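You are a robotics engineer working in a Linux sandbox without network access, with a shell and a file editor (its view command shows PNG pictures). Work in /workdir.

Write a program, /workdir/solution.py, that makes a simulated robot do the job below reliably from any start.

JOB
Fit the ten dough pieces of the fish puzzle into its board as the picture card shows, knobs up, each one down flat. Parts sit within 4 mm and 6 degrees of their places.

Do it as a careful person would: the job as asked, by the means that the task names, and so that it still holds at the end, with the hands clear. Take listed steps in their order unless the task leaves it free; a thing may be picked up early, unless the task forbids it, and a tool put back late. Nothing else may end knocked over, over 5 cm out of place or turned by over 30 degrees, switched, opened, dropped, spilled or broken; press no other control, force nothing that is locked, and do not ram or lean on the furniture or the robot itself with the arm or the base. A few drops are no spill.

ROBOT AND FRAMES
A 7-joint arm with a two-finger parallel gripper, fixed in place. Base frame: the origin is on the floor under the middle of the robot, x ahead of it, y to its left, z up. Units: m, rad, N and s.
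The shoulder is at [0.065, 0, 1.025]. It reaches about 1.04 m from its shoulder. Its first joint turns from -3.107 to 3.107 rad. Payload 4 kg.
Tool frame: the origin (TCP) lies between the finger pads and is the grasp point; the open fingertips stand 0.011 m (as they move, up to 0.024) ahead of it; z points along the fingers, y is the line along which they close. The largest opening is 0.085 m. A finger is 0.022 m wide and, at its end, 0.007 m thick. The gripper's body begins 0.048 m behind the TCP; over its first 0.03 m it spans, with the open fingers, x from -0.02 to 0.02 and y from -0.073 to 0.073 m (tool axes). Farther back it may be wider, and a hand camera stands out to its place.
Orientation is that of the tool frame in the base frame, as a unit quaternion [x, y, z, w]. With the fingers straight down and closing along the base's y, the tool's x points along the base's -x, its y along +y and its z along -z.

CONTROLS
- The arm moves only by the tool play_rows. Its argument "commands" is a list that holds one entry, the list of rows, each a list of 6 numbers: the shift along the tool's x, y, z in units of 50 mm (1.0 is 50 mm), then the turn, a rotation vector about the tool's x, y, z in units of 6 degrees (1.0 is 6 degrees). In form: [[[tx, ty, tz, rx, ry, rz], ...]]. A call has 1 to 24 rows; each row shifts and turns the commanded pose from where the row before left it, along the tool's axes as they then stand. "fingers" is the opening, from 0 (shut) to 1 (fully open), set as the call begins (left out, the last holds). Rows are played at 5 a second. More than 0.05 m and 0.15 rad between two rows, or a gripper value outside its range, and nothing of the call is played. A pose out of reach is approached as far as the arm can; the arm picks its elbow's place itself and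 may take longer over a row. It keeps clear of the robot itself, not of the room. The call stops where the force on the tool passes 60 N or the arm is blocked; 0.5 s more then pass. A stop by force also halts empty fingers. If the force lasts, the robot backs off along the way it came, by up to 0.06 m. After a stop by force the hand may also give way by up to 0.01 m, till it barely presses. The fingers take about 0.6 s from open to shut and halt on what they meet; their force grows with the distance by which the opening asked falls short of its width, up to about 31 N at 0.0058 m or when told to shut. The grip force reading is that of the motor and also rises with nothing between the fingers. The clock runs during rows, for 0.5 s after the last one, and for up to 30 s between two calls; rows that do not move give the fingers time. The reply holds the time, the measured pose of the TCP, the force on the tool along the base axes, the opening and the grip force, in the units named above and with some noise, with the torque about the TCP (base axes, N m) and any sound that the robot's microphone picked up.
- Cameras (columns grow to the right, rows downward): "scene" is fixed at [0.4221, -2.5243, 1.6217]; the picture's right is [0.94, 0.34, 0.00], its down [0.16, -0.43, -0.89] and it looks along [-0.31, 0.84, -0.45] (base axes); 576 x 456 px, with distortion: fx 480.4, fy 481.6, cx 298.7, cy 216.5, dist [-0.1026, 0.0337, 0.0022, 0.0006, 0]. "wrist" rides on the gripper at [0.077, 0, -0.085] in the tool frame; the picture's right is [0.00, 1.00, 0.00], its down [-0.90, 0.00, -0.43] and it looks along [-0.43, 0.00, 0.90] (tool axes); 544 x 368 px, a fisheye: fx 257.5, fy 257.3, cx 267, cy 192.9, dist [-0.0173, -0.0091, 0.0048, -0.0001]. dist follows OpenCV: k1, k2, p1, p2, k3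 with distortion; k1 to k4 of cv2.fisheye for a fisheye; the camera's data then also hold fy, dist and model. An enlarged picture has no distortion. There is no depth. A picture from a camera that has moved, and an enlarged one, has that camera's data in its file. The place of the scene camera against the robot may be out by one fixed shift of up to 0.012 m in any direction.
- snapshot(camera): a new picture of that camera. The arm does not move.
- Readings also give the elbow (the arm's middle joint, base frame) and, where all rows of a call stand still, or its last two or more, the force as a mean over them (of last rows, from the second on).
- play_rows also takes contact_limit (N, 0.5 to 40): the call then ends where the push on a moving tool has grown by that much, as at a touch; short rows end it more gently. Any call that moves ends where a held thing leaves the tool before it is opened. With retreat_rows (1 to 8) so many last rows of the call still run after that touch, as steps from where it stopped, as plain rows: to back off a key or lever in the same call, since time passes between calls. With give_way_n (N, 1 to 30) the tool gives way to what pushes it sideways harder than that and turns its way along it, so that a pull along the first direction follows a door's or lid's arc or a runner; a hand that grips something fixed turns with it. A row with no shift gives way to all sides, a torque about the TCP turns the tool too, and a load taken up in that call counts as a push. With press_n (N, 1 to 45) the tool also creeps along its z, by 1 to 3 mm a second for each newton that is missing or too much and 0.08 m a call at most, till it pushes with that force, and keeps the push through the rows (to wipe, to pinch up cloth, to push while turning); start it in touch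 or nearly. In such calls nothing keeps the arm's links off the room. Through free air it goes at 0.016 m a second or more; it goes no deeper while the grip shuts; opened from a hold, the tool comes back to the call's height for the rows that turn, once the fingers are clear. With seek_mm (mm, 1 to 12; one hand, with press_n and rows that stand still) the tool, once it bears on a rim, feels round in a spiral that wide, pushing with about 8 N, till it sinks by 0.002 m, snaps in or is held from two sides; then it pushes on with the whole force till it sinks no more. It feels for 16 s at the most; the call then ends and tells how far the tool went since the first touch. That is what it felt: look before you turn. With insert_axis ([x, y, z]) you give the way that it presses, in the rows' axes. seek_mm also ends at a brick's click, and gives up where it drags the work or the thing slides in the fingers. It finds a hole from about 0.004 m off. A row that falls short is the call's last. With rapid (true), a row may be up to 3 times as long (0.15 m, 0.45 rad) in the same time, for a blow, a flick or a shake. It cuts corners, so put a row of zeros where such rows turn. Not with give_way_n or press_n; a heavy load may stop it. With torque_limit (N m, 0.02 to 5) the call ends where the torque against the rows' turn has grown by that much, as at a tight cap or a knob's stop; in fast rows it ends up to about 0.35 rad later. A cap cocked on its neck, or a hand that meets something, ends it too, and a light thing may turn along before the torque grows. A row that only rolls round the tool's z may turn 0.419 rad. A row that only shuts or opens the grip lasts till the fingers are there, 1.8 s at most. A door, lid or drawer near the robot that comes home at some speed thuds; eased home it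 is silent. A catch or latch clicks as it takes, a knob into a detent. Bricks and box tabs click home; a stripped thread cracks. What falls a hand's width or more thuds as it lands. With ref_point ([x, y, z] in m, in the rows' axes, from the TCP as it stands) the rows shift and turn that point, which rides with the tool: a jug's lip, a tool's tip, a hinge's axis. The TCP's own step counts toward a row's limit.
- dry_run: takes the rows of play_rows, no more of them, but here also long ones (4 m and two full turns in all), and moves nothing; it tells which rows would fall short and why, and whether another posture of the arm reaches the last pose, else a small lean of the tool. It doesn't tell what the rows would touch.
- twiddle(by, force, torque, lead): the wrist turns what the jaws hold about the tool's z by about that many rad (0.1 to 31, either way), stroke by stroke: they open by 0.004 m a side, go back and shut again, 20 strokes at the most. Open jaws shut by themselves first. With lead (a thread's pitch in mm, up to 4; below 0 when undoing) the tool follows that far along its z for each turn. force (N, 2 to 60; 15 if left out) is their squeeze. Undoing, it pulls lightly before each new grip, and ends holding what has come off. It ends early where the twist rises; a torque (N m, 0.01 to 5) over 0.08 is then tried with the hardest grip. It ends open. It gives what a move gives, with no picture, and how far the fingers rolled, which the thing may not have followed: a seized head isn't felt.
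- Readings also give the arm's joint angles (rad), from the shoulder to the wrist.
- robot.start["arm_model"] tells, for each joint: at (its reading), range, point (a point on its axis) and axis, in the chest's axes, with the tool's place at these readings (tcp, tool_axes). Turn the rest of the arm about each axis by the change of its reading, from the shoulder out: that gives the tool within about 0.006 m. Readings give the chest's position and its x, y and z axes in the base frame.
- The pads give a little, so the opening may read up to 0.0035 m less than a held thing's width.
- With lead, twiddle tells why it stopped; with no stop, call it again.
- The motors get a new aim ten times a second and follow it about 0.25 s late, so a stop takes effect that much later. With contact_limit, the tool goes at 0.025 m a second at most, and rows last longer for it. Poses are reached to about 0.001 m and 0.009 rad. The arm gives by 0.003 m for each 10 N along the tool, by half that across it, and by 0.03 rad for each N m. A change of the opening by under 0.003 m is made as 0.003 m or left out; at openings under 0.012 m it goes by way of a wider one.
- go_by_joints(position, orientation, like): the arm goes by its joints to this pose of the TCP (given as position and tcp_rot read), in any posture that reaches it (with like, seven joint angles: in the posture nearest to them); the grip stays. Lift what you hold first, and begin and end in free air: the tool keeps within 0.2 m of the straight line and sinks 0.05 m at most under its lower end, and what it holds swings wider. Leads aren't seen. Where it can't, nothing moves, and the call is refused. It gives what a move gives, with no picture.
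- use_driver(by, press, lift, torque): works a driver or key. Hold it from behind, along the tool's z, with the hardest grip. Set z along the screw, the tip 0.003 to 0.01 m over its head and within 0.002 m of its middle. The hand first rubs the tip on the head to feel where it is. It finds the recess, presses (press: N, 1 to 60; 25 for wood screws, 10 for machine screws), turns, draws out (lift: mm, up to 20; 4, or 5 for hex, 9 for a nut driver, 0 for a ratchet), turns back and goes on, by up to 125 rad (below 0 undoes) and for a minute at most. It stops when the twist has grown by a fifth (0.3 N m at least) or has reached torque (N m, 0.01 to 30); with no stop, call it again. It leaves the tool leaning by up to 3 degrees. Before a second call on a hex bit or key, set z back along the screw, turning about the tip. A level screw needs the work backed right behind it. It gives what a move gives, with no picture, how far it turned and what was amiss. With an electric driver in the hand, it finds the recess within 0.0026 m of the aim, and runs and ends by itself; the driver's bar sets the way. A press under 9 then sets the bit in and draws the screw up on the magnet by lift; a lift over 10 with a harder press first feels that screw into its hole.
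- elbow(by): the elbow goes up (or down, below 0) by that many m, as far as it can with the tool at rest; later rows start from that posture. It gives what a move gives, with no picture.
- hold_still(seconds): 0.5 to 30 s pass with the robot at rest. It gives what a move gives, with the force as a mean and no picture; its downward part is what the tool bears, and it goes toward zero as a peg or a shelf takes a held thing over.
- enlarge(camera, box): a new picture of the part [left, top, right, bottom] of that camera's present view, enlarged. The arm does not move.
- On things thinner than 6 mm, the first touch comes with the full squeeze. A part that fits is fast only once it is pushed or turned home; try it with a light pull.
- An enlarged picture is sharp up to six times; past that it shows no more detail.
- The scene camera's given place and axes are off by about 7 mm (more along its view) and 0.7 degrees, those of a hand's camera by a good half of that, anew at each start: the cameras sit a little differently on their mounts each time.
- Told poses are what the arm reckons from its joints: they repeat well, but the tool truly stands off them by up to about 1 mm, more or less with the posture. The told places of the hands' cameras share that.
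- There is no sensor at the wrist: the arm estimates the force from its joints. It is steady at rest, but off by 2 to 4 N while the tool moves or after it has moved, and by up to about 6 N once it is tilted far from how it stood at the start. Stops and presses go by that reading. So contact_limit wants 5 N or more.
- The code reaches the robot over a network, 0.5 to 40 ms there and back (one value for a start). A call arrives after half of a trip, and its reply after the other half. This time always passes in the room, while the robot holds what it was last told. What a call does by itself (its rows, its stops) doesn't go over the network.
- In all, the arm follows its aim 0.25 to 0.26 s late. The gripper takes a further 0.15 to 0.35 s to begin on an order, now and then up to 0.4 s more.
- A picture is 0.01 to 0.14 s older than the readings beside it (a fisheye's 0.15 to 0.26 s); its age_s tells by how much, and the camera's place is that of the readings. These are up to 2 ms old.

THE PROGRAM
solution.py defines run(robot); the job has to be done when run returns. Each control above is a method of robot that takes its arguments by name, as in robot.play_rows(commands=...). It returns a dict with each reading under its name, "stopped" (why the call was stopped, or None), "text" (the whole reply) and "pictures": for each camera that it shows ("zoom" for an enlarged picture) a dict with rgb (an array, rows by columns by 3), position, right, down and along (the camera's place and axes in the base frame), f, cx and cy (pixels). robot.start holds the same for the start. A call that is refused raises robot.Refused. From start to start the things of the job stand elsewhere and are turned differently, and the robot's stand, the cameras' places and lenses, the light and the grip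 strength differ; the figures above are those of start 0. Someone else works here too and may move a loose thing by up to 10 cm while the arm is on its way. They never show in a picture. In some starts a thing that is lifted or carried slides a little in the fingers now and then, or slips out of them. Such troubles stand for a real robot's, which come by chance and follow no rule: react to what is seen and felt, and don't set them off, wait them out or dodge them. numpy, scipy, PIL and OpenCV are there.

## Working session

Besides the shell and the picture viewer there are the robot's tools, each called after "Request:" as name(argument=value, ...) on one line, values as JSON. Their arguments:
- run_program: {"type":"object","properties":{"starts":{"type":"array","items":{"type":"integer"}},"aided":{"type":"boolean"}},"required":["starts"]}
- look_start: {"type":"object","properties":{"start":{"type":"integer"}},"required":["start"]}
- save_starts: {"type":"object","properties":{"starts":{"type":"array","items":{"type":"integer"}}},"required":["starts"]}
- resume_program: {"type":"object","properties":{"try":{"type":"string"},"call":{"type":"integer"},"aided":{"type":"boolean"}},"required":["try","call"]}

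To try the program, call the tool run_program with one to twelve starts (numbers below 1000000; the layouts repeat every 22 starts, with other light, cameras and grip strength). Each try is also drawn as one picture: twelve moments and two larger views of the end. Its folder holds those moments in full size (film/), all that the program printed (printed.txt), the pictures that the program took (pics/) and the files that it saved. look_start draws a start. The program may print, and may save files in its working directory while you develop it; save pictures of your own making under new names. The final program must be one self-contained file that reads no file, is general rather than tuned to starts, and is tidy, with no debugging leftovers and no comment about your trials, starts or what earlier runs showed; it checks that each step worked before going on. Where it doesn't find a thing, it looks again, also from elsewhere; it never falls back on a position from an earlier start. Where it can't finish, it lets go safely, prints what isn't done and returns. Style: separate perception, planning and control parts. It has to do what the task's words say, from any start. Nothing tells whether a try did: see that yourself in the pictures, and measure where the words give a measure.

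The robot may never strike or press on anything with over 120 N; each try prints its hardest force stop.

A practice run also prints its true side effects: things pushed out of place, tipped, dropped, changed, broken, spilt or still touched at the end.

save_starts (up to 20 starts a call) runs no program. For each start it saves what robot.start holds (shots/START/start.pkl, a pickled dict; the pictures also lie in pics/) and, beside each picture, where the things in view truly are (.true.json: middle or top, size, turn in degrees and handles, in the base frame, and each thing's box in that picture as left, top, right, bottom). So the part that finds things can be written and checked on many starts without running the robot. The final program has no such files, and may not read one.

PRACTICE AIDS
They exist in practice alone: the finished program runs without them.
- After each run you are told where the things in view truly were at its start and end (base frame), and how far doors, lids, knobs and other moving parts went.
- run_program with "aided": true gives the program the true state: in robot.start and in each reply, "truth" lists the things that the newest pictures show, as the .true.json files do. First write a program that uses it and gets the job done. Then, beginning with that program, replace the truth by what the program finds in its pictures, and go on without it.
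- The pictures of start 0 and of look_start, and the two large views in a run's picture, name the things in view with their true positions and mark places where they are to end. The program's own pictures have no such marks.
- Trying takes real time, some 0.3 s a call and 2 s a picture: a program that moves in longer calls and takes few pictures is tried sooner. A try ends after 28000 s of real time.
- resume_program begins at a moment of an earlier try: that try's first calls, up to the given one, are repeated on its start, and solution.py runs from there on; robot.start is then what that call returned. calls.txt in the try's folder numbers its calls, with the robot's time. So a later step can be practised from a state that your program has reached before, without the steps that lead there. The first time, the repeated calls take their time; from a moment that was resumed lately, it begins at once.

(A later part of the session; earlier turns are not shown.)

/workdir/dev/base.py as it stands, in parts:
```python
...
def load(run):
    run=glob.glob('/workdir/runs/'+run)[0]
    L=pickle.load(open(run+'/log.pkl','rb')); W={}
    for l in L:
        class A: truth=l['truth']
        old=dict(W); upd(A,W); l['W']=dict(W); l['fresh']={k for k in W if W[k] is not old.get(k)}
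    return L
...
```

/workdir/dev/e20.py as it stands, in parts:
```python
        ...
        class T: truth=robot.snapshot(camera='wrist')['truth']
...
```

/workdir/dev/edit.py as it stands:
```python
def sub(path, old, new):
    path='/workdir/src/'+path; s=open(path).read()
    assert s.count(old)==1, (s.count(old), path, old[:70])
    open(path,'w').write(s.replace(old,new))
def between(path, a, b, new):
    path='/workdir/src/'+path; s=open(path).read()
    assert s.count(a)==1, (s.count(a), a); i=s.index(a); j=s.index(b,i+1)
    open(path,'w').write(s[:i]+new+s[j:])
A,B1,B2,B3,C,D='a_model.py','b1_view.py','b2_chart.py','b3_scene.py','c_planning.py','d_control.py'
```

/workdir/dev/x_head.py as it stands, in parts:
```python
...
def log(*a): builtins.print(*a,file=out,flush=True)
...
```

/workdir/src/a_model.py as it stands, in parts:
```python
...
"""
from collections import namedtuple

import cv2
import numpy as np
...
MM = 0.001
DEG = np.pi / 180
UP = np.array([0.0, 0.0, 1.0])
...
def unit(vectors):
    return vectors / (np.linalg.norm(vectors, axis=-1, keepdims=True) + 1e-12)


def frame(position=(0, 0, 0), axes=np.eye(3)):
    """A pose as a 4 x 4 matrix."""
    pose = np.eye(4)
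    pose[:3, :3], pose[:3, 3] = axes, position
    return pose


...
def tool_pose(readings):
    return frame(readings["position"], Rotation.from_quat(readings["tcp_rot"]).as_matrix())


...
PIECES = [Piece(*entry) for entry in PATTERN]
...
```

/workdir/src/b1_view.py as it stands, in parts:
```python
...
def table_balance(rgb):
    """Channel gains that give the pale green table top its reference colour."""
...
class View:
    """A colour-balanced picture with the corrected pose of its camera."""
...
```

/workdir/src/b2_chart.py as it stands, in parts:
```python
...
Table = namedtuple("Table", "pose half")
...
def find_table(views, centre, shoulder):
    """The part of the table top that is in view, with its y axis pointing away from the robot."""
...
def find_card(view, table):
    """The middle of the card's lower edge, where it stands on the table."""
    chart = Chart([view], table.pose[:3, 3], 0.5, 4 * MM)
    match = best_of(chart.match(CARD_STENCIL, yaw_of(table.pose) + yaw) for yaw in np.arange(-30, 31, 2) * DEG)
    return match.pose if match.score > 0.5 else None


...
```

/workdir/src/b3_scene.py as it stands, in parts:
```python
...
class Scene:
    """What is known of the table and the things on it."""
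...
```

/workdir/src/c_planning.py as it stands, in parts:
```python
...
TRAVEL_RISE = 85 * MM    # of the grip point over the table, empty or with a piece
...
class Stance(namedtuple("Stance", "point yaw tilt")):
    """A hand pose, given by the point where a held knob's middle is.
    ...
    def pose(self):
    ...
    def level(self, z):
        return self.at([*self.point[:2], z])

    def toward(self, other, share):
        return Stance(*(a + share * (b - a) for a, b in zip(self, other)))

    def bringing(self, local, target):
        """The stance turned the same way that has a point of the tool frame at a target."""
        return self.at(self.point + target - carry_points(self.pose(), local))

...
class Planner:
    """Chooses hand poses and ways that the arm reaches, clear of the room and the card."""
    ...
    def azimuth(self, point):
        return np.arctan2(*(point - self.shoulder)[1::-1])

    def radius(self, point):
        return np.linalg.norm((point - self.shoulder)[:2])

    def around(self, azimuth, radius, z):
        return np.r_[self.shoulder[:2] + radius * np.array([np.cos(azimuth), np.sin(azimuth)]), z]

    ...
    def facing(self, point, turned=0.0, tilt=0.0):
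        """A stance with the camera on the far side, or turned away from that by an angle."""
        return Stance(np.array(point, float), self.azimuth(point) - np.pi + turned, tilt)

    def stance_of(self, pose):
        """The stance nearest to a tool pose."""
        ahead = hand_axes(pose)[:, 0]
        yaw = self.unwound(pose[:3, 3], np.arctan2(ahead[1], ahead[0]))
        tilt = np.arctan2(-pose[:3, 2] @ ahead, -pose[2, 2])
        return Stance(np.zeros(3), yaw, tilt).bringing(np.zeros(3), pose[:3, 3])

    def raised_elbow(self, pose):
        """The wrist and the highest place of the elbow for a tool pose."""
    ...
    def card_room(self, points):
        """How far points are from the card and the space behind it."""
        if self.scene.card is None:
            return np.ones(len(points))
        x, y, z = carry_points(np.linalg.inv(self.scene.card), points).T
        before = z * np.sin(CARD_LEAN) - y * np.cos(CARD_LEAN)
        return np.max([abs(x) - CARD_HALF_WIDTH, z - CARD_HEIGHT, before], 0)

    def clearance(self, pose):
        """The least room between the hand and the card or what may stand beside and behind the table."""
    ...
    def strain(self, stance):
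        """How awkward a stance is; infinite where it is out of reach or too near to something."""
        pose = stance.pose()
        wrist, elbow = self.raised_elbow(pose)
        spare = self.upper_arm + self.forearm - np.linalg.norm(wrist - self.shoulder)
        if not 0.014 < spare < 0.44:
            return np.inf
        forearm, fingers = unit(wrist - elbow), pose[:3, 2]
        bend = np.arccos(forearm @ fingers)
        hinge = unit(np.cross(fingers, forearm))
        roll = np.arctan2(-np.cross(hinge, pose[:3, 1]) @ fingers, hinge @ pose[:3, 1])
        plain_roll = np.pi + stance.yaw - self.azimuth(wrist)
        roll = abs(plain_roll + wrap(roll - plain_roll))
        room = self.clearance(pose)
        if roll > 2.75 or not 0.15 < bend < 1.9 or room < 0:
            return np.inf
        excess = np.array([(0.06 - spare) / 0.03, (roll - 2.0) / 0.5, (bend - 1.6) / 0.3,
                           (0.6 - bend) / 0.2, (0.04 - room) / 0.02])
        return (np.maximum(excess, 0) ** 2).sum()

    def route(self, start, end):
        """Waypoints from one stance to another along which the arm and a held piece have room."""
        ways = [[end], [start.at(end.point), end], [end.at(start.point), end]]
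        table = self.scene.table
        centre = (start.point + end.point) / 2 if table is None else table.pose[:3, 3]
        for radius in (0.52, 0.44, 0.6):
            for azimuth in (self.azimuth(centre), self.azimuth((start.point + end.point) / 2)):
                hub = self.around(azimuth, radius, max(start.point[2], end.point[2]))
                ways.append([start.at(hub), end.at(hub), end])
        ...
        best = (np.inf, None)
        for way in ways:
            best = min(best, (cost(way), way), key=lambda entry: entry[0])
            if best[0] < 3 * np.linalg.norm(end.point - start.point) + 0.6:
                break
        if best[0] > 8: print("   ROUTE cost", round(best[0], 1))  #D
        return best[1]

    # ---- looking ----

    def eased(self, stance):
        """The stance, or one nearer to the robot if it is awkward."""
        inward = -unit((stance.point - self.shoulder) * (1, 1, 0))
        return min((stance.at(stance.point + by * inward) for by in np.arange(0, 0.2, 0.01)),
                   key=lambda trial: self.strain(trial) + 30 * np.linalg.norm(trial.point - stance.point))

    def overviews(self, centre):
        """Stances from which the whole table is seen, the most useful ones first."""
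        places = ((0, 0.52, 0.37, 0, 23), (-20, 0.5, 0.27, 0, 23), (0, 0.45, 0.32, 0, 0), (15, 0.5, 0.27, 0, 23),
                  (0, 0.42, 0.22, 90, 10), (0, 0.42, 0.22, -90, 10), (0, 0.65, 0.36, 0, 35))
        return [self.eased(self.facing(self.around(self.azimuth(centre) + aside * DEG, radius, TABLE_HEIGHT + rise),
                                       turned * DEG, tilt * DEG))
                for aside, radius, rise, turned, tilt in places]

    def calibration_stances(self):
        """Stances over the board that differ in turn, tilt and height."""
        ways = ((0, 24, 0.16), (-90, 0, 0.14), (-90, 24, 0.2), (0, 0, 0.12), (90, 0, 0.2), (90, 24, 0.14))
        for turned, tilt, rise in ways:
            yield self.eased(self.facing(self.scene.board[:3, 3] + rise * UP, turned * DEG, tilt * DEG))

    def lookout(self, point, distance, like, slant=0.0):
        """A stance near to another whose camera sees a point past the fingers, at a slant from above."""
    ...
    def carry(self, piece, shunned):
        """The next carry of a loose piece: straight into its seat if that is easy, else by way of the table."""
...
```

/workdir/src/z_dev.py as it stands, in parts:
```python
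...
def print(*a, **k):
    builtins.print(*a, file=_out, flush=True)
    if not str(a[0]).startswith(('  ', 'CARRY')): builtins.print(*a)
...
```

View /workdir/start0/pics/000_scene.png

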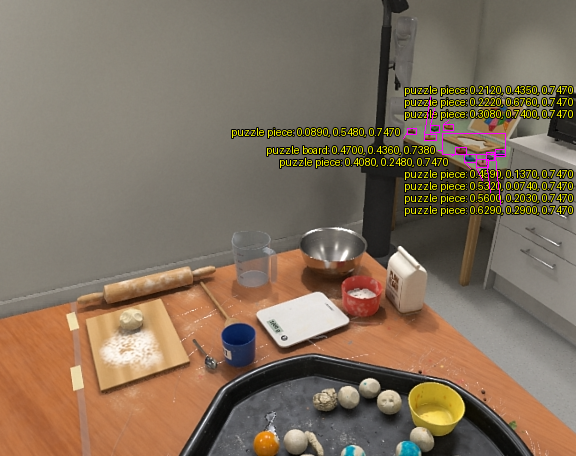

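```bash
cd /workdir && python - <<'E'
import pickle
L=pickle.load(open('runs/021_start3/log.pkl','rb')); print(len(L), L[0].keys(), type(L[0]['pic']['rgb']), L[0]['pic']['rgb'].shape)
E
grep -n -E "ROUTE|fell short|travel" runs/034_start3/out.txt | sed -n '1,200p' | grep -B3 -A4 ROUTE | cut -c1-170 | head -40
```

```text
5 dict_keys(['tag', 'pic', 'tool', 'grip', 'gf', 'truth']) <class 'numpy.ndarray'> (368, 544, 3)
169:   travel 1 [-0.4 -0.3 -0.1  0.  -0.3  0. ] sag 0.010 [0.15, 0.536, -0.447, 1.691, 0.208, 0.768, 0.257]
171:   travel 1 [ 0.1  0.2 -0.2  0.1  0.1  0.2] sag 0.011 [0.154, 0.627, -0.398, 1.796, 0.255, 0.581, 0.251]
174:   travel 2 [ 0.2 -0.1 -0.5  0.2 -0.3 -0.2] sag 0.071 [-0.555, 0.944, -0.892, 2.021, 0.379, 0.185, 0.904]
178:   ROUTE cost 31.4
179:   travel 2 [-0.1  0.7  0.8  0.3  0.  -0.2] sag 0.002 [1.319, 0.819, -0.08, 1.466, -2.705, -0.895, 1.309]
187:   travel 1 [ 1.   1.5 -0.5  0.1  0.1  0.3] sag 0.008 [0.567, 0.73, -0.318, 1.627, -2.494, -0.709, 1.883]
212:   travel 1 [-0.2  0.7  0.1  0.2 -0.1  0. ] sag 0.037 [0.361, 0.784, -0.738, 1.717, -2.22, -0.874, 1.597]
218:   travel 1 [-0.2 -0.7  1.1 -0.1  0.1  0.1] sag 0.037 [0.344, 0.757, -0.77, 1.693, -2.26, -0.927, 1.641]
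```

```bash
cd /workdir && cat > dev/mklay.py <<'E'
exec(open('dev/base.py').read())
import io,contextlib
out={}
for s in range(22):
    st=pickle.load(open('shots/%d/start.pkl'%s,'rb'))
    L=load('02[12]_start%d'%s); G=table_balance(L[1]['pic']['rgb']); vs=[View(l['pic'],G,np.eye(4),l['tool'],l['grip']) for l in L]
    sc=Scene(); pl=Planner(st,sc,frame((0.0767,0,-0.0847)))
    sc.table=find_table(vs[1:],np.r_[vs[1].eye[:2],.73],pl.shoulder); sc.card=find_card(vs[1],sc.table); W=L[-1]['W']
    out[s]=dict(start={k:v for k,v in st.items() if k!='pictures'},table=tuple(sc.table),card=sc.card,board=W['board'],loose={i:W[i] for i in range(10) if i in W})
    print(s,len(out[s]['loose']),'r %.2f az %.0f'%(pl.radius(W['board'][:3,3]),pl.azimuth(W['board'][:3,3])/DEG),end=' | ')
pickle.dump(out,open('dev/layouts.pkl','wb'))
E
python dev/mklay.py
cat >> dev/base.py <<'E'

def layout(s):
    d=pickle.load(open('/workdir/dev/layouts.pkl','rb'))[s]; sc=Scene(); sc.table=Table(*d['table']); sc.card=d['card']; sc.board=d['board']
    sc.loose={PIECES[i]:v for i,v in d['loose'].items()}
    return sc,Planner(d['start'],sc,frame((0.0767,0,-0.0847)))
E
python - <<'E'
import pickle,numpy as np
np.set_printoptions(precision=3,suppress=True,linewidth=150)
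st=pickle.load(open('/workdir/shots/0/start.pkl','rb'))
for k,v in st['arm_model'].items(): print(k,np.array(v))
E
```

```text
0 10 r 0.59 az 47 | 1 10 r 0.62 az 53 | 2 10 r 0.61 az 41 | 3 10 r 0.57 az 48 | 4 10 r 0.60 az 39 | 5 10 r 0.55 az 52 | 6 10 r 0.61 az 45 | 7 10 r 0.60 az 41 | 8 10 r 0.59 az 42 | 9 10 r 0.55 az 52 | 10 10 r 0.64 az 39 | 11 10 r 0.69 az 44 | 12 10 r 0.69 az 35 | 13 10 r 0.71 az 42 | 14 10 r 0.57 az 50 | 15 10 r 0.68 az 45 | 16 10 r 0.53 az 39 | 17 10 r 0.61 az 47 | 18 10 r 0.60 az 39 | 19 10 r 0.62 az 39 | 20 10 r 0.63 az 39 | 21 10 r 0.57 az 41 | at [ 1.657  0.394 -0.104  1.415  0.04   1.334  1.38 ]
range [[-3.054  3.054]
 [-2.199  2.199]
 [-3.054  3.054]
 [ 0.035  2.531]
 [-3.054  3.054]
 [-2.042  2.042]
 [-3.054  3.054]]
point [[ 0.06   0.    -0.128]
 [ 0.065  0.001  0.   ]
 [ 0.065  0.081  0.194]
 [ 0.052  0.161  0.389]
 [ 0.007  0.358  0.34 ]
 [-0.013  0.46   0.316]
 [-0.013  0.46   0.148]]
axis [[ 0.     0.     1.   ]
 [-0.996 -0.086  0.   ]
 [ 0.033 -0.382 -0.923]
 [-0.983 -0.181  0.04 ]
 [ 0.186 -0.955  0.234]
 [-0.982 -0.191  0.001]
 [ 0.001 -0.     1.   ]]
slides [False False False False False False False]
tcp [-0.014  0.46   0.006]
tool_axes [[-1.    -0.001  0.001]
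 [-0.001  1.     0.   ]
 [-0.001  0.    -1.   ]]
```

```bash
cd /workdir && cat > dev/t10.py <<'E'
exec(open('dev/base.py').read())
import io,contextlib
def bend_of(pl,st):
    p=st.pose(); w,e=pl.raised_elbow(p); return np.arccos(unit(w-e)@p[:3,2])
def pairs(s):
    sc,pl=layout(s); rng=np.random.default_rng(s); H=.73+TRAVEL_RISE; out=[]
    cur=pl.stance_of(tool_pose(pickle.load(open('dev/layouts.pkl','rb'))[s]['start']))
    def go(st,tag,laden=False):
        nonlocal cur
        out.append((tag,laden,cur.level(max(cur.point[2],H)),st.level(max(st.point[2],H)))); cur=st
    for st in pl.overviews(sc.table.pose[:3,3]): go(st,'ov')
    for st in pl.calibration_stances(): go(st,'cal')
    for p in list(sc.loose):
        c=pl.carry(p,()); src=sc.loose[p][:3,3]
        go(pl.lookout(src,0.2,cur),'look'); go(pl.lookout(src,0.2,cur,25*DEG),'slant')
        if c is None: continue
        go(c.start,'pick'); go(c.end,'carry',True); go(pl.lookout(c.end.point-15*MM*UP,0.18,cur),'insp')
        if rng.random()<.4: go(pl.lookout(c.end.point-15*MM*UP,0.2,cur,25*DEG),'slant')
    return out
if __name__=='__main__':
    allp={s:[(t,l,tuple(a),tuple(b)) for t,l,a,b in pairs(s)] for s in range(int(sys.argv[1]),22,2)}
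    pickle.dump(allp,open('dev/pairs%s.pkl'%sys.argv[1],'wb'))
E
cat > dev/t11.py <<'E'
exec(open('dev/t10.py').read().split("if __name__")[0])
P=pickle.load(open('dev/pairs%s.pkl'%sys.argv[1],'rb')); R=[]
for s,ps in P.items():
    sc,pl=layout(s)
    for tag,laden,a,b in ps:
        a,b=Stance(*a),Stance(*b); sc.hold=laden or None; t=time.time()
        with contextlib.redirect_stdout(io.StringIO()): way=pl.route(a,b)
        t=time.time()-t; sts=[x.toward(y,k) for x,y in zip([a]+way,way) for k in np.linspace(0,1,25)]
        bends=[bend_of(pl,x) for x in sts]; strains=[pl.strain(x) for x in sts]
        R.append((s,tag,min(bends),min(bends[0],bends[-1]),max(strains),max(strains[0],strains[-1]),min(pl.clearance(x.pose()) for x in sts),len(way),t))
pickle.dump(R,open('dev/routes%s.pkl'%sys.argv[1],'wb'))
E
cat > dev/t12.py <<'E'
import pickle,numpy as np
R=sum((pickle.load(open('dev/routes%d.pkl'%k,'rb')) for k in (0,1)),[])
for tag in dict.fromkeys(r[1] for r in R):
    a=np.array([r[2:] for r in R if r[1]==tag],float)
    print('%-6s n %3d bend<.2 %d <.3 %d <.4 %d | ends<.3 %d <.4 %d | inf %d ends inf %d >10 %d| room<5mm %d | legs %.2f t %.2f max %.1f'%(tag,len(a),(a[:,0]<.2).sum(),(a[:,0]<.3).sum(),(a[:,0]<.4).sum(),(a[:,1]<.3).sum(),(a[:,1]<.4).sum(),np.isinf(a[:,2]).sum(),np.isinf(a[:,3]).sum(),(a[:,2]>10).sum(),(a[:,4]<.005).sum(),a[:,5].mean(),a[:,6].mean(),a[:,6].max()))
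E
export OMP_NUM_THREADS=1; time (python dev/t10.py 0 & python dev/t10.py 1; wait); time (python dev/t11.py 0 & python dev/t11.py 1; wait); python dev/t12.py
```

```text
ov     n 154 bend<.2 0 <.3 0 <.4 0 | ends<.3 0 <.4 0 | inf 1 ends inf 1 >10 1| room<5mm 2 | legs 1.00 t 0.00 max 0.1
cal    n 132 bend<.2 0 <.3 0 <.4 2 | ends<.3 0 <.4 2 | inf 0 ends inf 0 >10 0| room<5mm 0 | legs 1.00 t 0.00 max 0.0
look   n 220 bend<.2 0 <.3 0 <.4 0 | ends<.3 0 <.4 0 | inf 1 ends inf 1 >10 1| room<5mm 0 | legs 1.02 t 0.01 max 0.1
slant  n 305 bend<.2 0 <.3 1 <.4 17 | ends<.3 0 <.4 0 | inf 1 ends inf 1 >10 1| room<5mm 0 | legs 1.15 t 0.01 max 0.1
pick   n 220 bend<.2 17 <.3 38 <.4 65 | ends<.3 0 <.4 1 | inf 9 ends inf 0 >10 9| room<5mm 2 | legs 1.52 t 0.04 max 0.1
carry  n 220 bend<.2 5 <.3 8 <.4 14 | ends<.3 0 <.4 1 | inf 5 ends inf 1 >10 5| room<5mm 2 | legs 1.15 t 0.01 max 0.1
insp   n 220 bend<.2 0 <.3 0 <.4 0 | ends<.3 0 <.4 0 | inf 1 ends inf 1 >10 1| room<5mm 0 | legs 1.00 t 0.00 max 0.1
real	0m20.244s
user	0m39.553s
sys	0m0.174s

real	0m17.051s
user	0m32.112s
sys	0m0.102s
```

```bash
cd /workdir && for s in 1 2 3; do grep -E "^ +(pinch|steady) |stopped" runs/034_start$s/out.txt | cut -c1-60 | awk '{ if ($1=="pinch") printf "\n%s %.1f %s", $2, $3*1000, $4; else if ($1=="steady") printf " > %.1f %s", $2*1000, $3; else printf " STOP" }' | paste -sd'|' | cut -c1-900; done; cat runs/034_start*/out.txt | grep -o "sag [-0-9.]*" | awk '{ if ($2>0.05) a++; else if ($2>0.02) b++; else c++ } END {print a,b,c}'; grep -n "stopped" runs/034_start*/out.txt | cut -c1-200 | head
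```

```text
|11.13 12.8 6.6 > 12.1 3.7 STOP|11.13 12.8 6.2 > 12.1 3.6|10.99 12.3 4.6 > 12.1 3.9|10.99 12.3 6.6 > 12.1 3.8|10.99 12.3 5.5 > 12.1 3.7|10.99 12.3 5.9 > 12.1 3.5|10.99 12.8 6.9 > 12.1 4.6|10.99 12.8 5.6 > 12.1 3.7|10.99 12.8 6.0 > 12.1 3.5|10.99 13.2 4.8 STOP|11.55 12.8 4.7 > 12.3 3.0|11.41 12.8 5.2 > 12.1 3.1|11.27 12.3 5.6 > 12.1 3.4|11.13 12.3 5.4 > 12.1 2.9|10.99 12.8 7.1 > 12.1 3.8
|11.69 12.8 4.6 > 12.4 2.7 STOP|11.69 12.8 4.6 > 12.0 2.9|11.27 12.4 5.5 > 12.0 3.1|11.13 12.8 6.2 > 12.0 3.7|10.99 12.4 5.5 > 12.0 2.7|10.85 12.4 5.7 > 12.0 4.1|10.85 12.4 5.7 > 12.0 4.3 STOP|10.85 12.4 6.5 > 11.6 4.3|10.85 12.0 5.9 > 11.6 4.7|10.85 12.4 9.4 STOP|11.69 10.8 32.8 STOP|11.27 11.6 2.3 > 11.2 1.9|11.55 12.4 4.6 > 12.0 3.1|11.27 12.8 6.3 > 12.0 3.4|11.13 12.4 4.9 > 12.0 3.5|10.99 12.4 8.8 > 11.6 5.0|11.55 12.8 5.6 > 12.0 2.9|11.27 12.8 9.9 STOP|10.99 11.6 3.2 > 10.8 1.7|10.99 11.6 4.0 > 11.2 2.3
|11.27 13.1 4.5 > 12.3 2.4|11.55 12.7 3.2 > 12.3 2.3|11.69 12.7 4.5 STOP STOP|11.13 12.0 2.1 > 11.6 1.2|10.83 11.6 2.1 > 11.2 1.7 STOP|11.83 13.1 5.0 > 12.3 2.1|10.99 12.7 4.7 > 12.0 2.7|11.41 12.7 4.4 > 12.0 3.1|11.41 13.1 4.5 > 12.0 3.5
10 61 114
runs/034_start1/out.txt:60:The yellow head: the arm stopped: stopped in row 18: the held thing left the tool; the commanded pose is now the measured one.
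runs/034_start1/out.txt:360:The yellow head: the arm stopped: stopped in row 9: the held thing left the tool; the commanded pose is now the measured one.
runs/034_start2/out.txt:56:The green rear: the arm stopped: stopped in row 20: the held thing left the tool; the commanded pose is now the measured one.
runs/034_start2/out.txt:230:The orange upper middle: the arm stopped: stopped in row 6: the held thing left the tool; the commanded pose is now the measured one.
runs/034_start2/out.txt:313:The orange upper middle: the arm stopped: stopped in row 4: the held thing left the tool; the commanded pose is now the measured one.
runs/034_start2/out.txt:323:The orange upper middle: the arm stopped: stopped in row 3: the held thing left the tool; the commanded pose is now the measured one.
runs/034_start2/out.txt:618:The yellow head: the arm stopped: stopped in row 8: the held thing left the tool; the commanded pose is now the measured one.
runs/034_start3/out.txt:135:The blue top fin: the arm stopped: stopped in row 8: the held thing left the tool; the commanded pose is now the measured one.
runs/034_start3/out.txt:144:The blue top fin: the arm stopped: stopped in row 1: the held thing left the tool; the commanded pose is now the measured one.
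runs/034_start3/out.txt:168:The blue top fin: the arm stopped: stopped in row 7: the held thing left the tool; the commanded pose is now the measured one.
```

```bash
cd /workdir && cp -r src dev/src_ctx5 && cat > /tmp/ed.py <<'E'
exec(open('/workdir/dev/edit.py').read())
sub(A,"from collections import namedtuple\n","from collections import namedtuple\nfrom heapq import heappop, heappush\n")
sub(C,"not 0.15 < bend < 1.9","not 0.25 < bend < 1.9")
sub(C,"(0.6 - bend) / 0.2,","(0.65 - bend) / 0.15,")
sub(C,'''    def bringing(self, local, target):''','''    def gap(self, other):
        """How far another stance is: distance and angle."""
        return np.linalg.norm(other.point - self.point), np.hypot(other.yaw - self.yaw, other.tilt - self.tilt)

    def bringing(self, local, target):''')
between(C,"    def route(self, start, end):","    # ---- looking ----",'''    # ---- ways ----

    def hubs(self, start, end):
        """Stances by way of which the hand may go from one stance to another."""
        middle = (start.point + end.point) / 2
        centre = middle if self.scene.table is None else self.scene.table.pose[:3, 3]
        points = [start.point, end.point] + [self.around(self.azimuth(near), radius, max(start.point[2], end.point[2]))
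                                             for near in (centre, middle) for radius in (0.44, 0.56, 0.7)]
        yaws = [start.yaw, end.yaw] + [self.facing(centre, turned * DEG).yaw for turned in (-70, 70)]
        tilts = [start.tilt] if self.scene.hold else [start.tilt, end.tilt, 0.0]
        hubs = [Stance(point, yaw, tilt) for point in points for yaw in yaws for tilt in tilts]
        return [hub for hub in hubs if np.isfinite(self.strain(hub))]

    def route(self, start, end):
        """Waypoints from one stance to another along which the arm and a held piece have room."""
        allowed = max([cost for cost in map(self.strain, (start, end)) if np.isfinite(cost)], default=0)
        tightest = min(self.clearance(start.pose()), self.clearance(end.pose()), 0.02)
        needed = min(*self.card_room(np.array([start.point, end.point])), 0.07 if self.scene.hold else 0.04)

        def length(first, second):
            return np.dot((3, 0.2), first.gap(second))

        def toll(first, second):
            shares = np.linspace(0, 1, int(length(first, second) / 0.08) + 4)[1:-1]
            stances = [first.toward(second, share) for share in shares]
            worst = min(max(map(self.strain, stances)) - allowed, 30)
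            short = max(tightest - min(self.clearance(stance.pose()) for stance in stances),
                        needed - self.card_room(np.array([stance.point for stance in stances])).min())
            return max(worst, 0) + 2000 * max(short - 2 * MM, 0)

        # A best-first search; a leg's toll is worked out only once its turn has come.
        stops = [start, end, *self.hubs(start, end)]
        queue, reached = [(0.0, 0.0, True, [0])], set()
        while True:
            rank, cost, tolled, way = heappop(queue)
            if way[-1] in reached:
                continue
            here = stops[way[-1]]
            if not tolled:
                extra = toll(stops[way[-2]], here)
                heappush(queue, (rank + extra, cost + extra, True, way))
            elif here is end:
                if cost > 6: print("   ROUTE cost", round(cost, 1), len(way) - 1)  #D
                return [stops[number] for number in way[1:]]
            else:
                reached.add(way[-1])
                for number, stop in enumerate(stops):
                    further = cost + length(here, stop) + 0.4
                    heappush(queue, (further + length(stop, end), further, False, way + [number]))

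''')
E
python /tmp/ed.py; export OMP_NUM_THREADS=1; (python dev/t10.py 0 & python dev/t10.py 1; wait); time (python dev/t11.py 0 & python dev/t11.py 1; wait); python dev/t12.py
```

```text
ov     n 154 bend<.2 0 <.3 0 <.4 0 | ends<.3 0 <.4 0 | inf 1 ends inf 1 >10 1| room<5mm 2 | legs 1.01 t 0.03 max 0.3
cal    n 132 bend<.2 0 <.3 0 <.4 2 | ends<.3 0 <.4 2 | inf 0 ends inf 0 >10 0| room<5mm 0 | legs 1.00 t 0.04 max 0.1
look   n 220 bend<.2 0 <.3 0 <.4 0 | ends<.3 0 <.4 0 | inf 1 ends inf 1 >10 1| room<5mm 0 | legs 1.05 t 0.06 max 1.1
slant  n 305 bend<.2 0 <.3 0 <.4 0 | ends<.3 0 <.4 0 | inf 1 ends inf 1 >10 1| room<5mm 0 | legs 1.18 t 0.04 max 0.2
pick   n 220 bend<.2 0 <.3 0 <.4 0 | ends<.3 0 <.4 0 | inf 0 ends inf 0 >10 0| room<5mm 2 | legs 1.50 t 0.12 max 1.0
carry  n 220 bend<.2 0 <.3 4 <.4 4 | ends<.3 0 <.4 0 | inf 5 ends inf 1 >10 5| room<5mm 2 | legs 1.25 t 0.09 max 1.0
insp   n 220 bend<.2 0 <.3 0 <.4 0 | ends<.3 0 <.4 0 | inf 1 ends inf 1 >10 1| room<5mm 0 | legs 1.00 t 0.03 max 0.2
real	0m52.575s
user	1m43.042s
sys	0m0.095s
```

```bash
cd /workdir && cat > dev/t13.py <<'E'
exec(open('dev/t10.py').read().split("if __name__")[0])
for k in (0,1):
  P=pickle.load(open('dev/pairs%d.pkl'%k,'rb')); R=pickle.load(open('dev/routes%d.pkl'%k,'rb'))
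  flat_=[(s,*p) for s,ps in P.items() for p in ps]
  for (s,tag,laden,a,b),r in zip(flat_,R):
    if r[4]>10 or r[6]<.005:
        sc,pl=layout(s); a,b=Stance(*a),Stance(*b)
        f=lambda x:'r %.2f az %3.0f z %.2f turned %4.0f tilt %2.0f strain %.1f bend %.2f'%(pl.radius(x.point),pl.azimuth(x.point)/DEG,x.point[2],(x.yaw-pl.azimuth(x.point)+np.pi)/DEG,x.tilt/DEG,pl.strain(x),bend_of(pl,x))
        print(s,tag,'minbend %.2f room %.3f'%(r[2],r[6]),'|',f(a),'|',f(b))
E
python dev/t13.py
```

```text
2 look minbend 0.94 room 0.051 | r 0.61 az  41 z 0.87 turned   90 tilt 24 strain 0.0 bend 1.32 | r 0.83 az  25 z 0.81 turned    5 tilt 22 strain inf bend 1.10
2 slant minbend 0.67 room 0.051 | r 0.83 az  25 z 0.81 turned    5 tilt 22 strain inf bend 1.10 | r 0.83 az  23 z 0.81 turned   28 tilt 37 strain 0.0 bend 0.67
4 carry minbend 0.24 room 0.011 | r 0.61 az   2 z 0.81 turned  -82 tilt 32 strain 2.1 bend 1.16 | r 0.63 az  30 z 0.81 turned   88 tilt 32 strain 0.0 bend 1.29
8 ov minbend 1.06 room 0.004 | r 0.38 az  97 z 0.98 turned   83 tilt  0 strain 3.3 bend 1.13 | r 0.52 az  41 z 1.10 turned    0 tilt 23 strain 0.0 bend 1.06
8 carry minbend 0.54 room 0.036 | r 0.79 az  62 z 0.81 turned  -42 tilt 24 strain 1.3 bend 1.13 | r 0.62 az  41 z 0.81 turned  137 tilt 24 strain inf bend 1.83
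8 insp minbend 1.10 room 0.154 | r 0.62 az  41 z 0.81 turned  137 tilt 24 strain inf bend 1.83 | r 0.63 az  36 z 0.82 turned  102 tilt 12 strain 0.0 bend 1.26
18 ov minbend 1.06 room 0.254 | r 0.37 az  22 z 1.06 turned  158 tilt -0 strain inf bend 1.38 | r 0.52 az  41 z 1.10 turned    0 tilt 23 strain 0.0 bend 1.06
1 pick minbend 0.68 room 0.004 | r 0.80 az  69 z 0.81 turned  -39 tilt 37 strain 0.0 bend 0.80 | r 0.87 az  65 z 0.81 turned   -5 tilt 32 strain 4.1 bend 0.78
1 carry minbend 0.66 room 0.004 | r 0.87 az  65 z 0.81 turned   -5 tilt 32 strain 4.1 bend 0.78 | r 0.64 az  52 z 0.81 turned -103 tilt 32 strain 1.0 bend 1.60
5 carry minbend 0.24 room 0.009 | r 0.57 az  14 z 0.81 turned  -54 tilt 32 strain 0.0 bend 0.70 | r 0.53 az  56 z 0.81 turned   78 tilt 32 strain 0.1 bend 0.97
7 pick minbend 0.64 room 0.000 | r 0.66 az  15 z 0.81 turned  -42 tilt 37 strain 0.0 bend 0.64 | r 0.73 az  11 z 0.81 turned  -61 tilt 32 strain 3.9 bend 1.08
7 carry minbend 0.24 room 0.000 | r 0.73 az  11 z 0.81 turned  -61 tilt 32 strain 3.9 bend 1.08 | r 0.63 az  32 z 0.81 turned   95 tilt 32 strain 0.0 bend 1.43
9 carry minbend 0.24 room 0.030 | r 0.63 az  87 z 0.81 turned   43 tilt 32 strain 0.3 bend 0.61 | r 0.55 az  47 z 0.81 turned  -68 tilt 32 strain 0.0 bend 0.87
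21 ov minbend 1.06 room 0.004 | r 0.45 az  88 z 1.04 turned   92 tilt -0 strain 3.2 bend 1.39 | r 0.52 az  42 z 1.10 turned    0 tilt 23 strain 0.0 bend 1.06
```

```bash
cd /workdir && cat > /tmp/ed.py <<'E'
exec(open('/workdir/dev/edit.py').read())
between(C,"        points = [start.point, end.point] + [self.around","        return [hub for hub in hubs",'''        height = max(start.point[2], end.point[2]) + 0.025
        points = [np.r_[stance.point[:2], height] for stance in (start, end)]
        points += [self.around(self.azimuth(near), radius, height)
                   for near in (centre, middle) for radius in (0.42, 0.56, 0.72)]
        yaws = [start.yaw, end.yaw] + [self.facing(centre, turned * DEG).yaw for turned in (-70, 70)]
        tilts = [start.tilt, start.tilt - 16 * DEG] if self.scene.hold else [start.tilt, end.tilt, 0.0]
        hubs = [Stance(point, yaw, tilt) for point in points for yaw in yaws for tilt in tilts]
''')
E
python /tmp/ed.py; export OMP_NUM_THREADS=1; time (python dev/t11.py 0 & python dev/t11.py 1; wait); python dev/t12.py; python dev/t13.py | grep carry
```

```text
ov     n 154 bend<.2 0 <.3 0 <.4 0 | ends<.3 0 <.4 0 | inf 1 ends inf 1 >10 1| room<5mm 2 | legs 1.00 t 0.02 max 0.3
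cal    n 132 bend<.2 0 <.3 0 <.4 2 | ends<.3 0 <.4 2 | inf 0 ends inf 0 >10 0| room<5mm 0 | legs 1.00 t 0.02 max 0.0
look   n 220 bend<.2 0 <.3 0 <.4 0 | ends<.3 0 <.4 0 | inf 1 ends inf 1 >10 1| room<5mm 0 | legs 1.04 t 0.03 max 0.5
slant  n 305 bend<.2 0 <.3 0 <.4 0 | ends<.3 0 <.4 0 | inf 1 ends inf 1 >10 1| room<5mm 0 | legs 1.18 t 0.03 max 0.2
pick   n 220 bend<.2 0 <.3 0 <.4 0 | ends<.3 0 <.4 0 | inf 0 ends inf 0 >10 0| room<5mm 2 | legs 1.48 t 0.09 max 0.9
carry  n 220 bend<.2 0 <.3 0 <.4 1 | ends<.3 0 <.4 0 | inf 1 ends inf 1 >10 1| room<5mm 2 | legs 1.24 t 0.07 max 1.6
insp   n 220 bend<.2 0 <.3 0 <.4 0 | ends<.3 0 <.4 0 | inf 1 ends inf 1 >10 1| room<5mm 0 | legs 1.00 t 0.02 max 0.2
8 carry minbend 0.80 room 0.036 | r 0.79 az  62 z 0.81 turned  -42 tilt 24 strain 1.3 bend 1.13 | r 0.62 az  41 z 0.81 turned  137 tilt 24 strain inf bend 1.83
1 carry minbend 0.37 room 0.004 | r 0.87 az  65 z 0.81 turned   -5 tilt 32 strain 4.1 bend 0.78 | r 0.64 az  52 z 0.81 turned -103 tilt 32 strain 1.0 bend 1.60
7 carry minbend 0.58 room 0.000 | r 0.73 az  11 z 0.81 turned  -61 tilt 32 strain 3.9 bend 1.08 | r 0.63 az  32 z 0.81 turned   95 tilt 32 strain 0.0 bend 1.43
real	0m40.805s
user	1m18.125s
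sys	0m0.060s
```

```bash
cd /workdir && sed -n 175,186p runs/034_start3/out.txt | cut -c1-150; cat dev/xb.sh; grep -n "" runs/034_start3/calls.txt | sed -n '1,2p' | cut -c1-200; cat dev/e20.py | head -20
```

```text
  pic 51 examine call 258 t 268.2
   accept [('blue top fin', 52, 0.88, 0.88), ('blue top fin', 52, 0.86, 0.86), ('blue top fin', 53, 0.83, 0.83)]
CARRY orange lower tail 0.5 16 False t 268.2
   ROUTE cost 31.4
   travel 2 [-0.1  0.7  0.8  0.3  0.  -0.2] sag 0.002 [1.319, 0.819, -0.08, 1.466, -2.705, -0.895, 1.309]
  pic 52 pick call 272 t 290.6
   loose [-0.08  0.89 -0.    0.   -0.   -0.64  0.  ] 0.71 60
   settle [ 0.33 -0.24 -0.38]
   pinch 11.83 0.0131 5.0
   steady 0.0123 2.1
  pic 53 pick call 277 t 297.2
   pinched [-0.23 -0.22 -0.01 -0.01  0.01  0.69 -4.3 ] 0.87 59
#!/bin/bash
cd /workdir; cat src/a_model.py src/b1_view.py src/b2_chart.py src/b3_scene.py src/c_planning.py src/d_control.py dev/x_head.py $1 > solution.py; python -m py_compile solution.py
1:1 1.4 s play_rows
2:2 5.8 s play_rows
import time
def run(robot):
    J=Job(robot); A=J.arm; pl=J.planner; W={}; Z=[[0.]*6]
    def truth():
        class T: truth=robot.snapshot(camera='wrist')['truth']
        upd(T,W)
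    A.fingers(OPEN); J.go(pl.facing(pl.around(45*DEG,0.45,1.1),0,0.2)); truth()
    S=[]; t0=time.time(); n=0
    for i in range(10):
        if i not in W or not 0.36<pl.radius(W[i][:3,3])<0.78: continue
        J.go(pl.facing(knob_of(W[i]),0,16*DEG).raised(0.03)); truth(); a=pl.facing(knob_of(W[i]),0,16*DEG)
        for k in range(3):
            if time.time()-t0>900: return
            f=[10.5,10.9,12.2][k]*MM; A.settle(a)
            c=project(J.camera.first,A.pose()@J.camera.in_tool,a.point); box=[int(c[0]-70),int(c[1]-45),int(c[0]+70),int(c[1]+15)]
            tt=A.readings['t']; s=robot.play_rows(commands=[[[0,0,0.002,0,0,0]]],fingers=f/0.085); seq=[]
            for _ in range(26):
                p=robot.enlarge(camera='wrist',box=box)['pictures']['zoom']; seq.append((p['rgb'],p.get('age_s'),p.get('t'))); time.sleep(0.1)
            s2=robot.play_rows(commands=[Z]); log(i,f,s['t']-tt,s['grip_width'],s['grip_force'],s2['t']-tt,s2['grip_width'],s2['grip_force'],bool(s2['stopped']))
            S.append((i,f,seq))
```

```bash
cd /workdir && cat > dev/e21.py <<'E'
def run(robot):
    r=robot.start; builtins.print(sorted(r.keys()), r['joint angles'], r['position'])
    def hub(rad,z,tilt):
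        az=45*DEG; return Stance(np.r_[0.065+rad*np.cos(az),rad*np.sin(az),z],az-np.pi,tilt*DEG).pose()
    def go(P,like):
        try:
            q=robot.go_by_joints(position=P[:3,3].tolist(),orientation=Rotation.from_matrix(P[:3,:3]).as_quat().tolist(),like=like)
            builtins.print('ok',q['t'],q['joint angles'],q['stopped'],q['text'][:200]); return q
        except robot.Refused as e: builtins.print('refused',e)
    P=tool_pose(r); up=P[:3,:3].T@UP
    r=robot.play_rows(commands=[[[*(up*0.5),0,0,0]]*8]); builtins.print(r['joint angles'],r['position'])
    for rad,z,tilt in ((0.5,1.05,0),(0.55,1.05,20),(0.6,1.05,35),(0.6,1.0,45)):
        q=go(hub(rad,z,tilt),r['joint angles'])
        if q: r=q
        q=go(hub(rad,z,tilt),[45*DEG,0.5,0,1.5,0,1.1,0])
        if q: break
E
dev/xb.sh dev/e21.py
```

```text
(no output)
```

Request:
resume_program(try="034_start3", call=271)

```text
start 3: the program ran to its end; ended at 309 s after 3 calls; force stops 0; side effects: none; picture: runs/036_start3/film.png
truly, at the start (base frame, m): puzzle board middle [0.448, 0.428, 0.738], turned -43.0 degrees; puzzle piece middle [0.683, 0.2, 0.747], turned 110.0 degrees; puzzle piece middle [0.205, 0.418, 0.747], turned 116.0 degrees; puzzle piece middle [0.544, 0.109, 0.747], turned -32.0 degrees; puzzle piece middle [0.219, 0.738, 0.747], turned -114.0 degrees; puzzle piece middle [0.374, 0.223, 0.747], turned 7.0 degrees; puzzle piece middle [0.182, 0.619, 0.747], turned -59.0 degrees; puzzle piece middle [0.718, 0.426, 0.747], turned -52.0 degrees; puzzle piece middle [0.25, 0.516, 0.747], turned -53.0 degrees; puzzle piece middle [0.557, 0.234, 0.747], turned 68.0 degrees; puzzle piece middle [0.112, 0.442, 0.747], turned 22.0 degrees
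truly, at the end (base frame, m): puzzle board middle [0.448, 0.428, 0.738], turned -43.0 degrees; puzzle piece middle [0.683, 0.2, 0.747], turned 110.0 degrees; puzzle piece middle [0.205, 0.418, 0.747], turned 116.0 degrees; puzzle piece middle [0.544, 0.109, 0.747], turned -32.0 degrees; puzzle piece middle [0.219, 0.738, 0.747], turned -114.0 degrees; puzzle piece middle [0.374, 0.223, 0.747], turned 7.0 degrees; puzzle piece middle [0.487, 0.395, 0.755], turned -44.0 degrees; puzzle piece middle [0.718, 0.426, 0.747], turned -52.0 degrees; puzzle piece middle [0.25, 0.516, 0.747], turned -53.0 degrees; puzzle piece middle [0.54, 0.279, 0.747], turned 53.0 degrees; puzzle piece middle [0.407, 0.373, 0.755], turned -43.0 degrees; picture card middle [0.557, 0.673, 0.858], turned -45.0 degrees
['arm_model', 'chest axes', 'chest position', 'elbow', 'force', 'grip_force', 'grip_width', 'joint angles', "joints allow a turn about the tool's z of", 'mean force', 'pictures', 'position', 'stopped', 't', 'tcp_rot', 'text', 'torque'] [1.281, 0.829, -0.154, 1.457, -2.639, -0.923, 1.262] [0.254, 0.519, 0.8096]
[1.244, 0.614, -0.232, 1.173, -2.721, -1.396, 1.45] [0.2543, 0.5187, 1.0103]
ok 297.0 [0.225, 0.735, -1.236, 1.161, -2.449, -1.663, 2.644] None t: 297.0
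position: [0.4189, 0.3533, 1.0645]
tcp_rot: [0.924, 0.382, 0.001, 0.001]
force: [1.4, 0.2, 0.8]
torque: [-0.19, 0.42, -0.03]
grip_width: 0.0283
grip_force: 0.1
joint angles: [0.225, 0.735, -1
ok 309.5 [0.759, 0.471, -0.024, 1.182, 0.009, 1.491, 0.007] None t: 309.5
position: [0.4186, 0.3531, 1.0642]
tcp_rot: [0.923, 0.385, -0.001, 0.0]
force: [-0.1, 0.5, 0.4]
torque: [-0.07, 0.02, -0.05]
grip_width: 0.0283
grip_force: 0.0
joint angles: [0.759, 0.471, -0
```

```bash
cd /workdir && python - <<'E'
import pickle,numpy as np
np.set_printoptions(precision=2,suppress=True,linewidth=150)
D=pickle.load(open('dev/layouts.pkl','rb'))
J=np.array([d['start']['joint angles'] for d in D.values()]); print(J.min(0),J.max(0))
P=np.array([d['start']['position'] for d in D.values()]); print(P.min(0),P.max(0))
P=np.array([d['start']['chest position'] for d in D.values()]); print(P.min(0),P.max(0))
import re,glob
J=np.array([eval(l[l.rindex('['):]) for f in glob.glob('runs/034_start[12]/out.txt') for l in open(f) if l.startswith('   travel')]); print(J.min(0),J.max(0))
E
```

```text
[-0.41  0.14 -1.01  1.31 -0.01  1.13  1.38] [1.66 0.56 0.03 1.78 0.31 1.44 2.52]
[-0.01  0.14  0.97] [0.5  0.46 1.07]
[-0.   -0.    1.02] [0.   0.   1.02]
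[-0.32  0.2  -0.91  0.54 -0.63  0.38 -1.95] [1.88 1.33 1.08 2.05 0.54 1.57 2.02]
```

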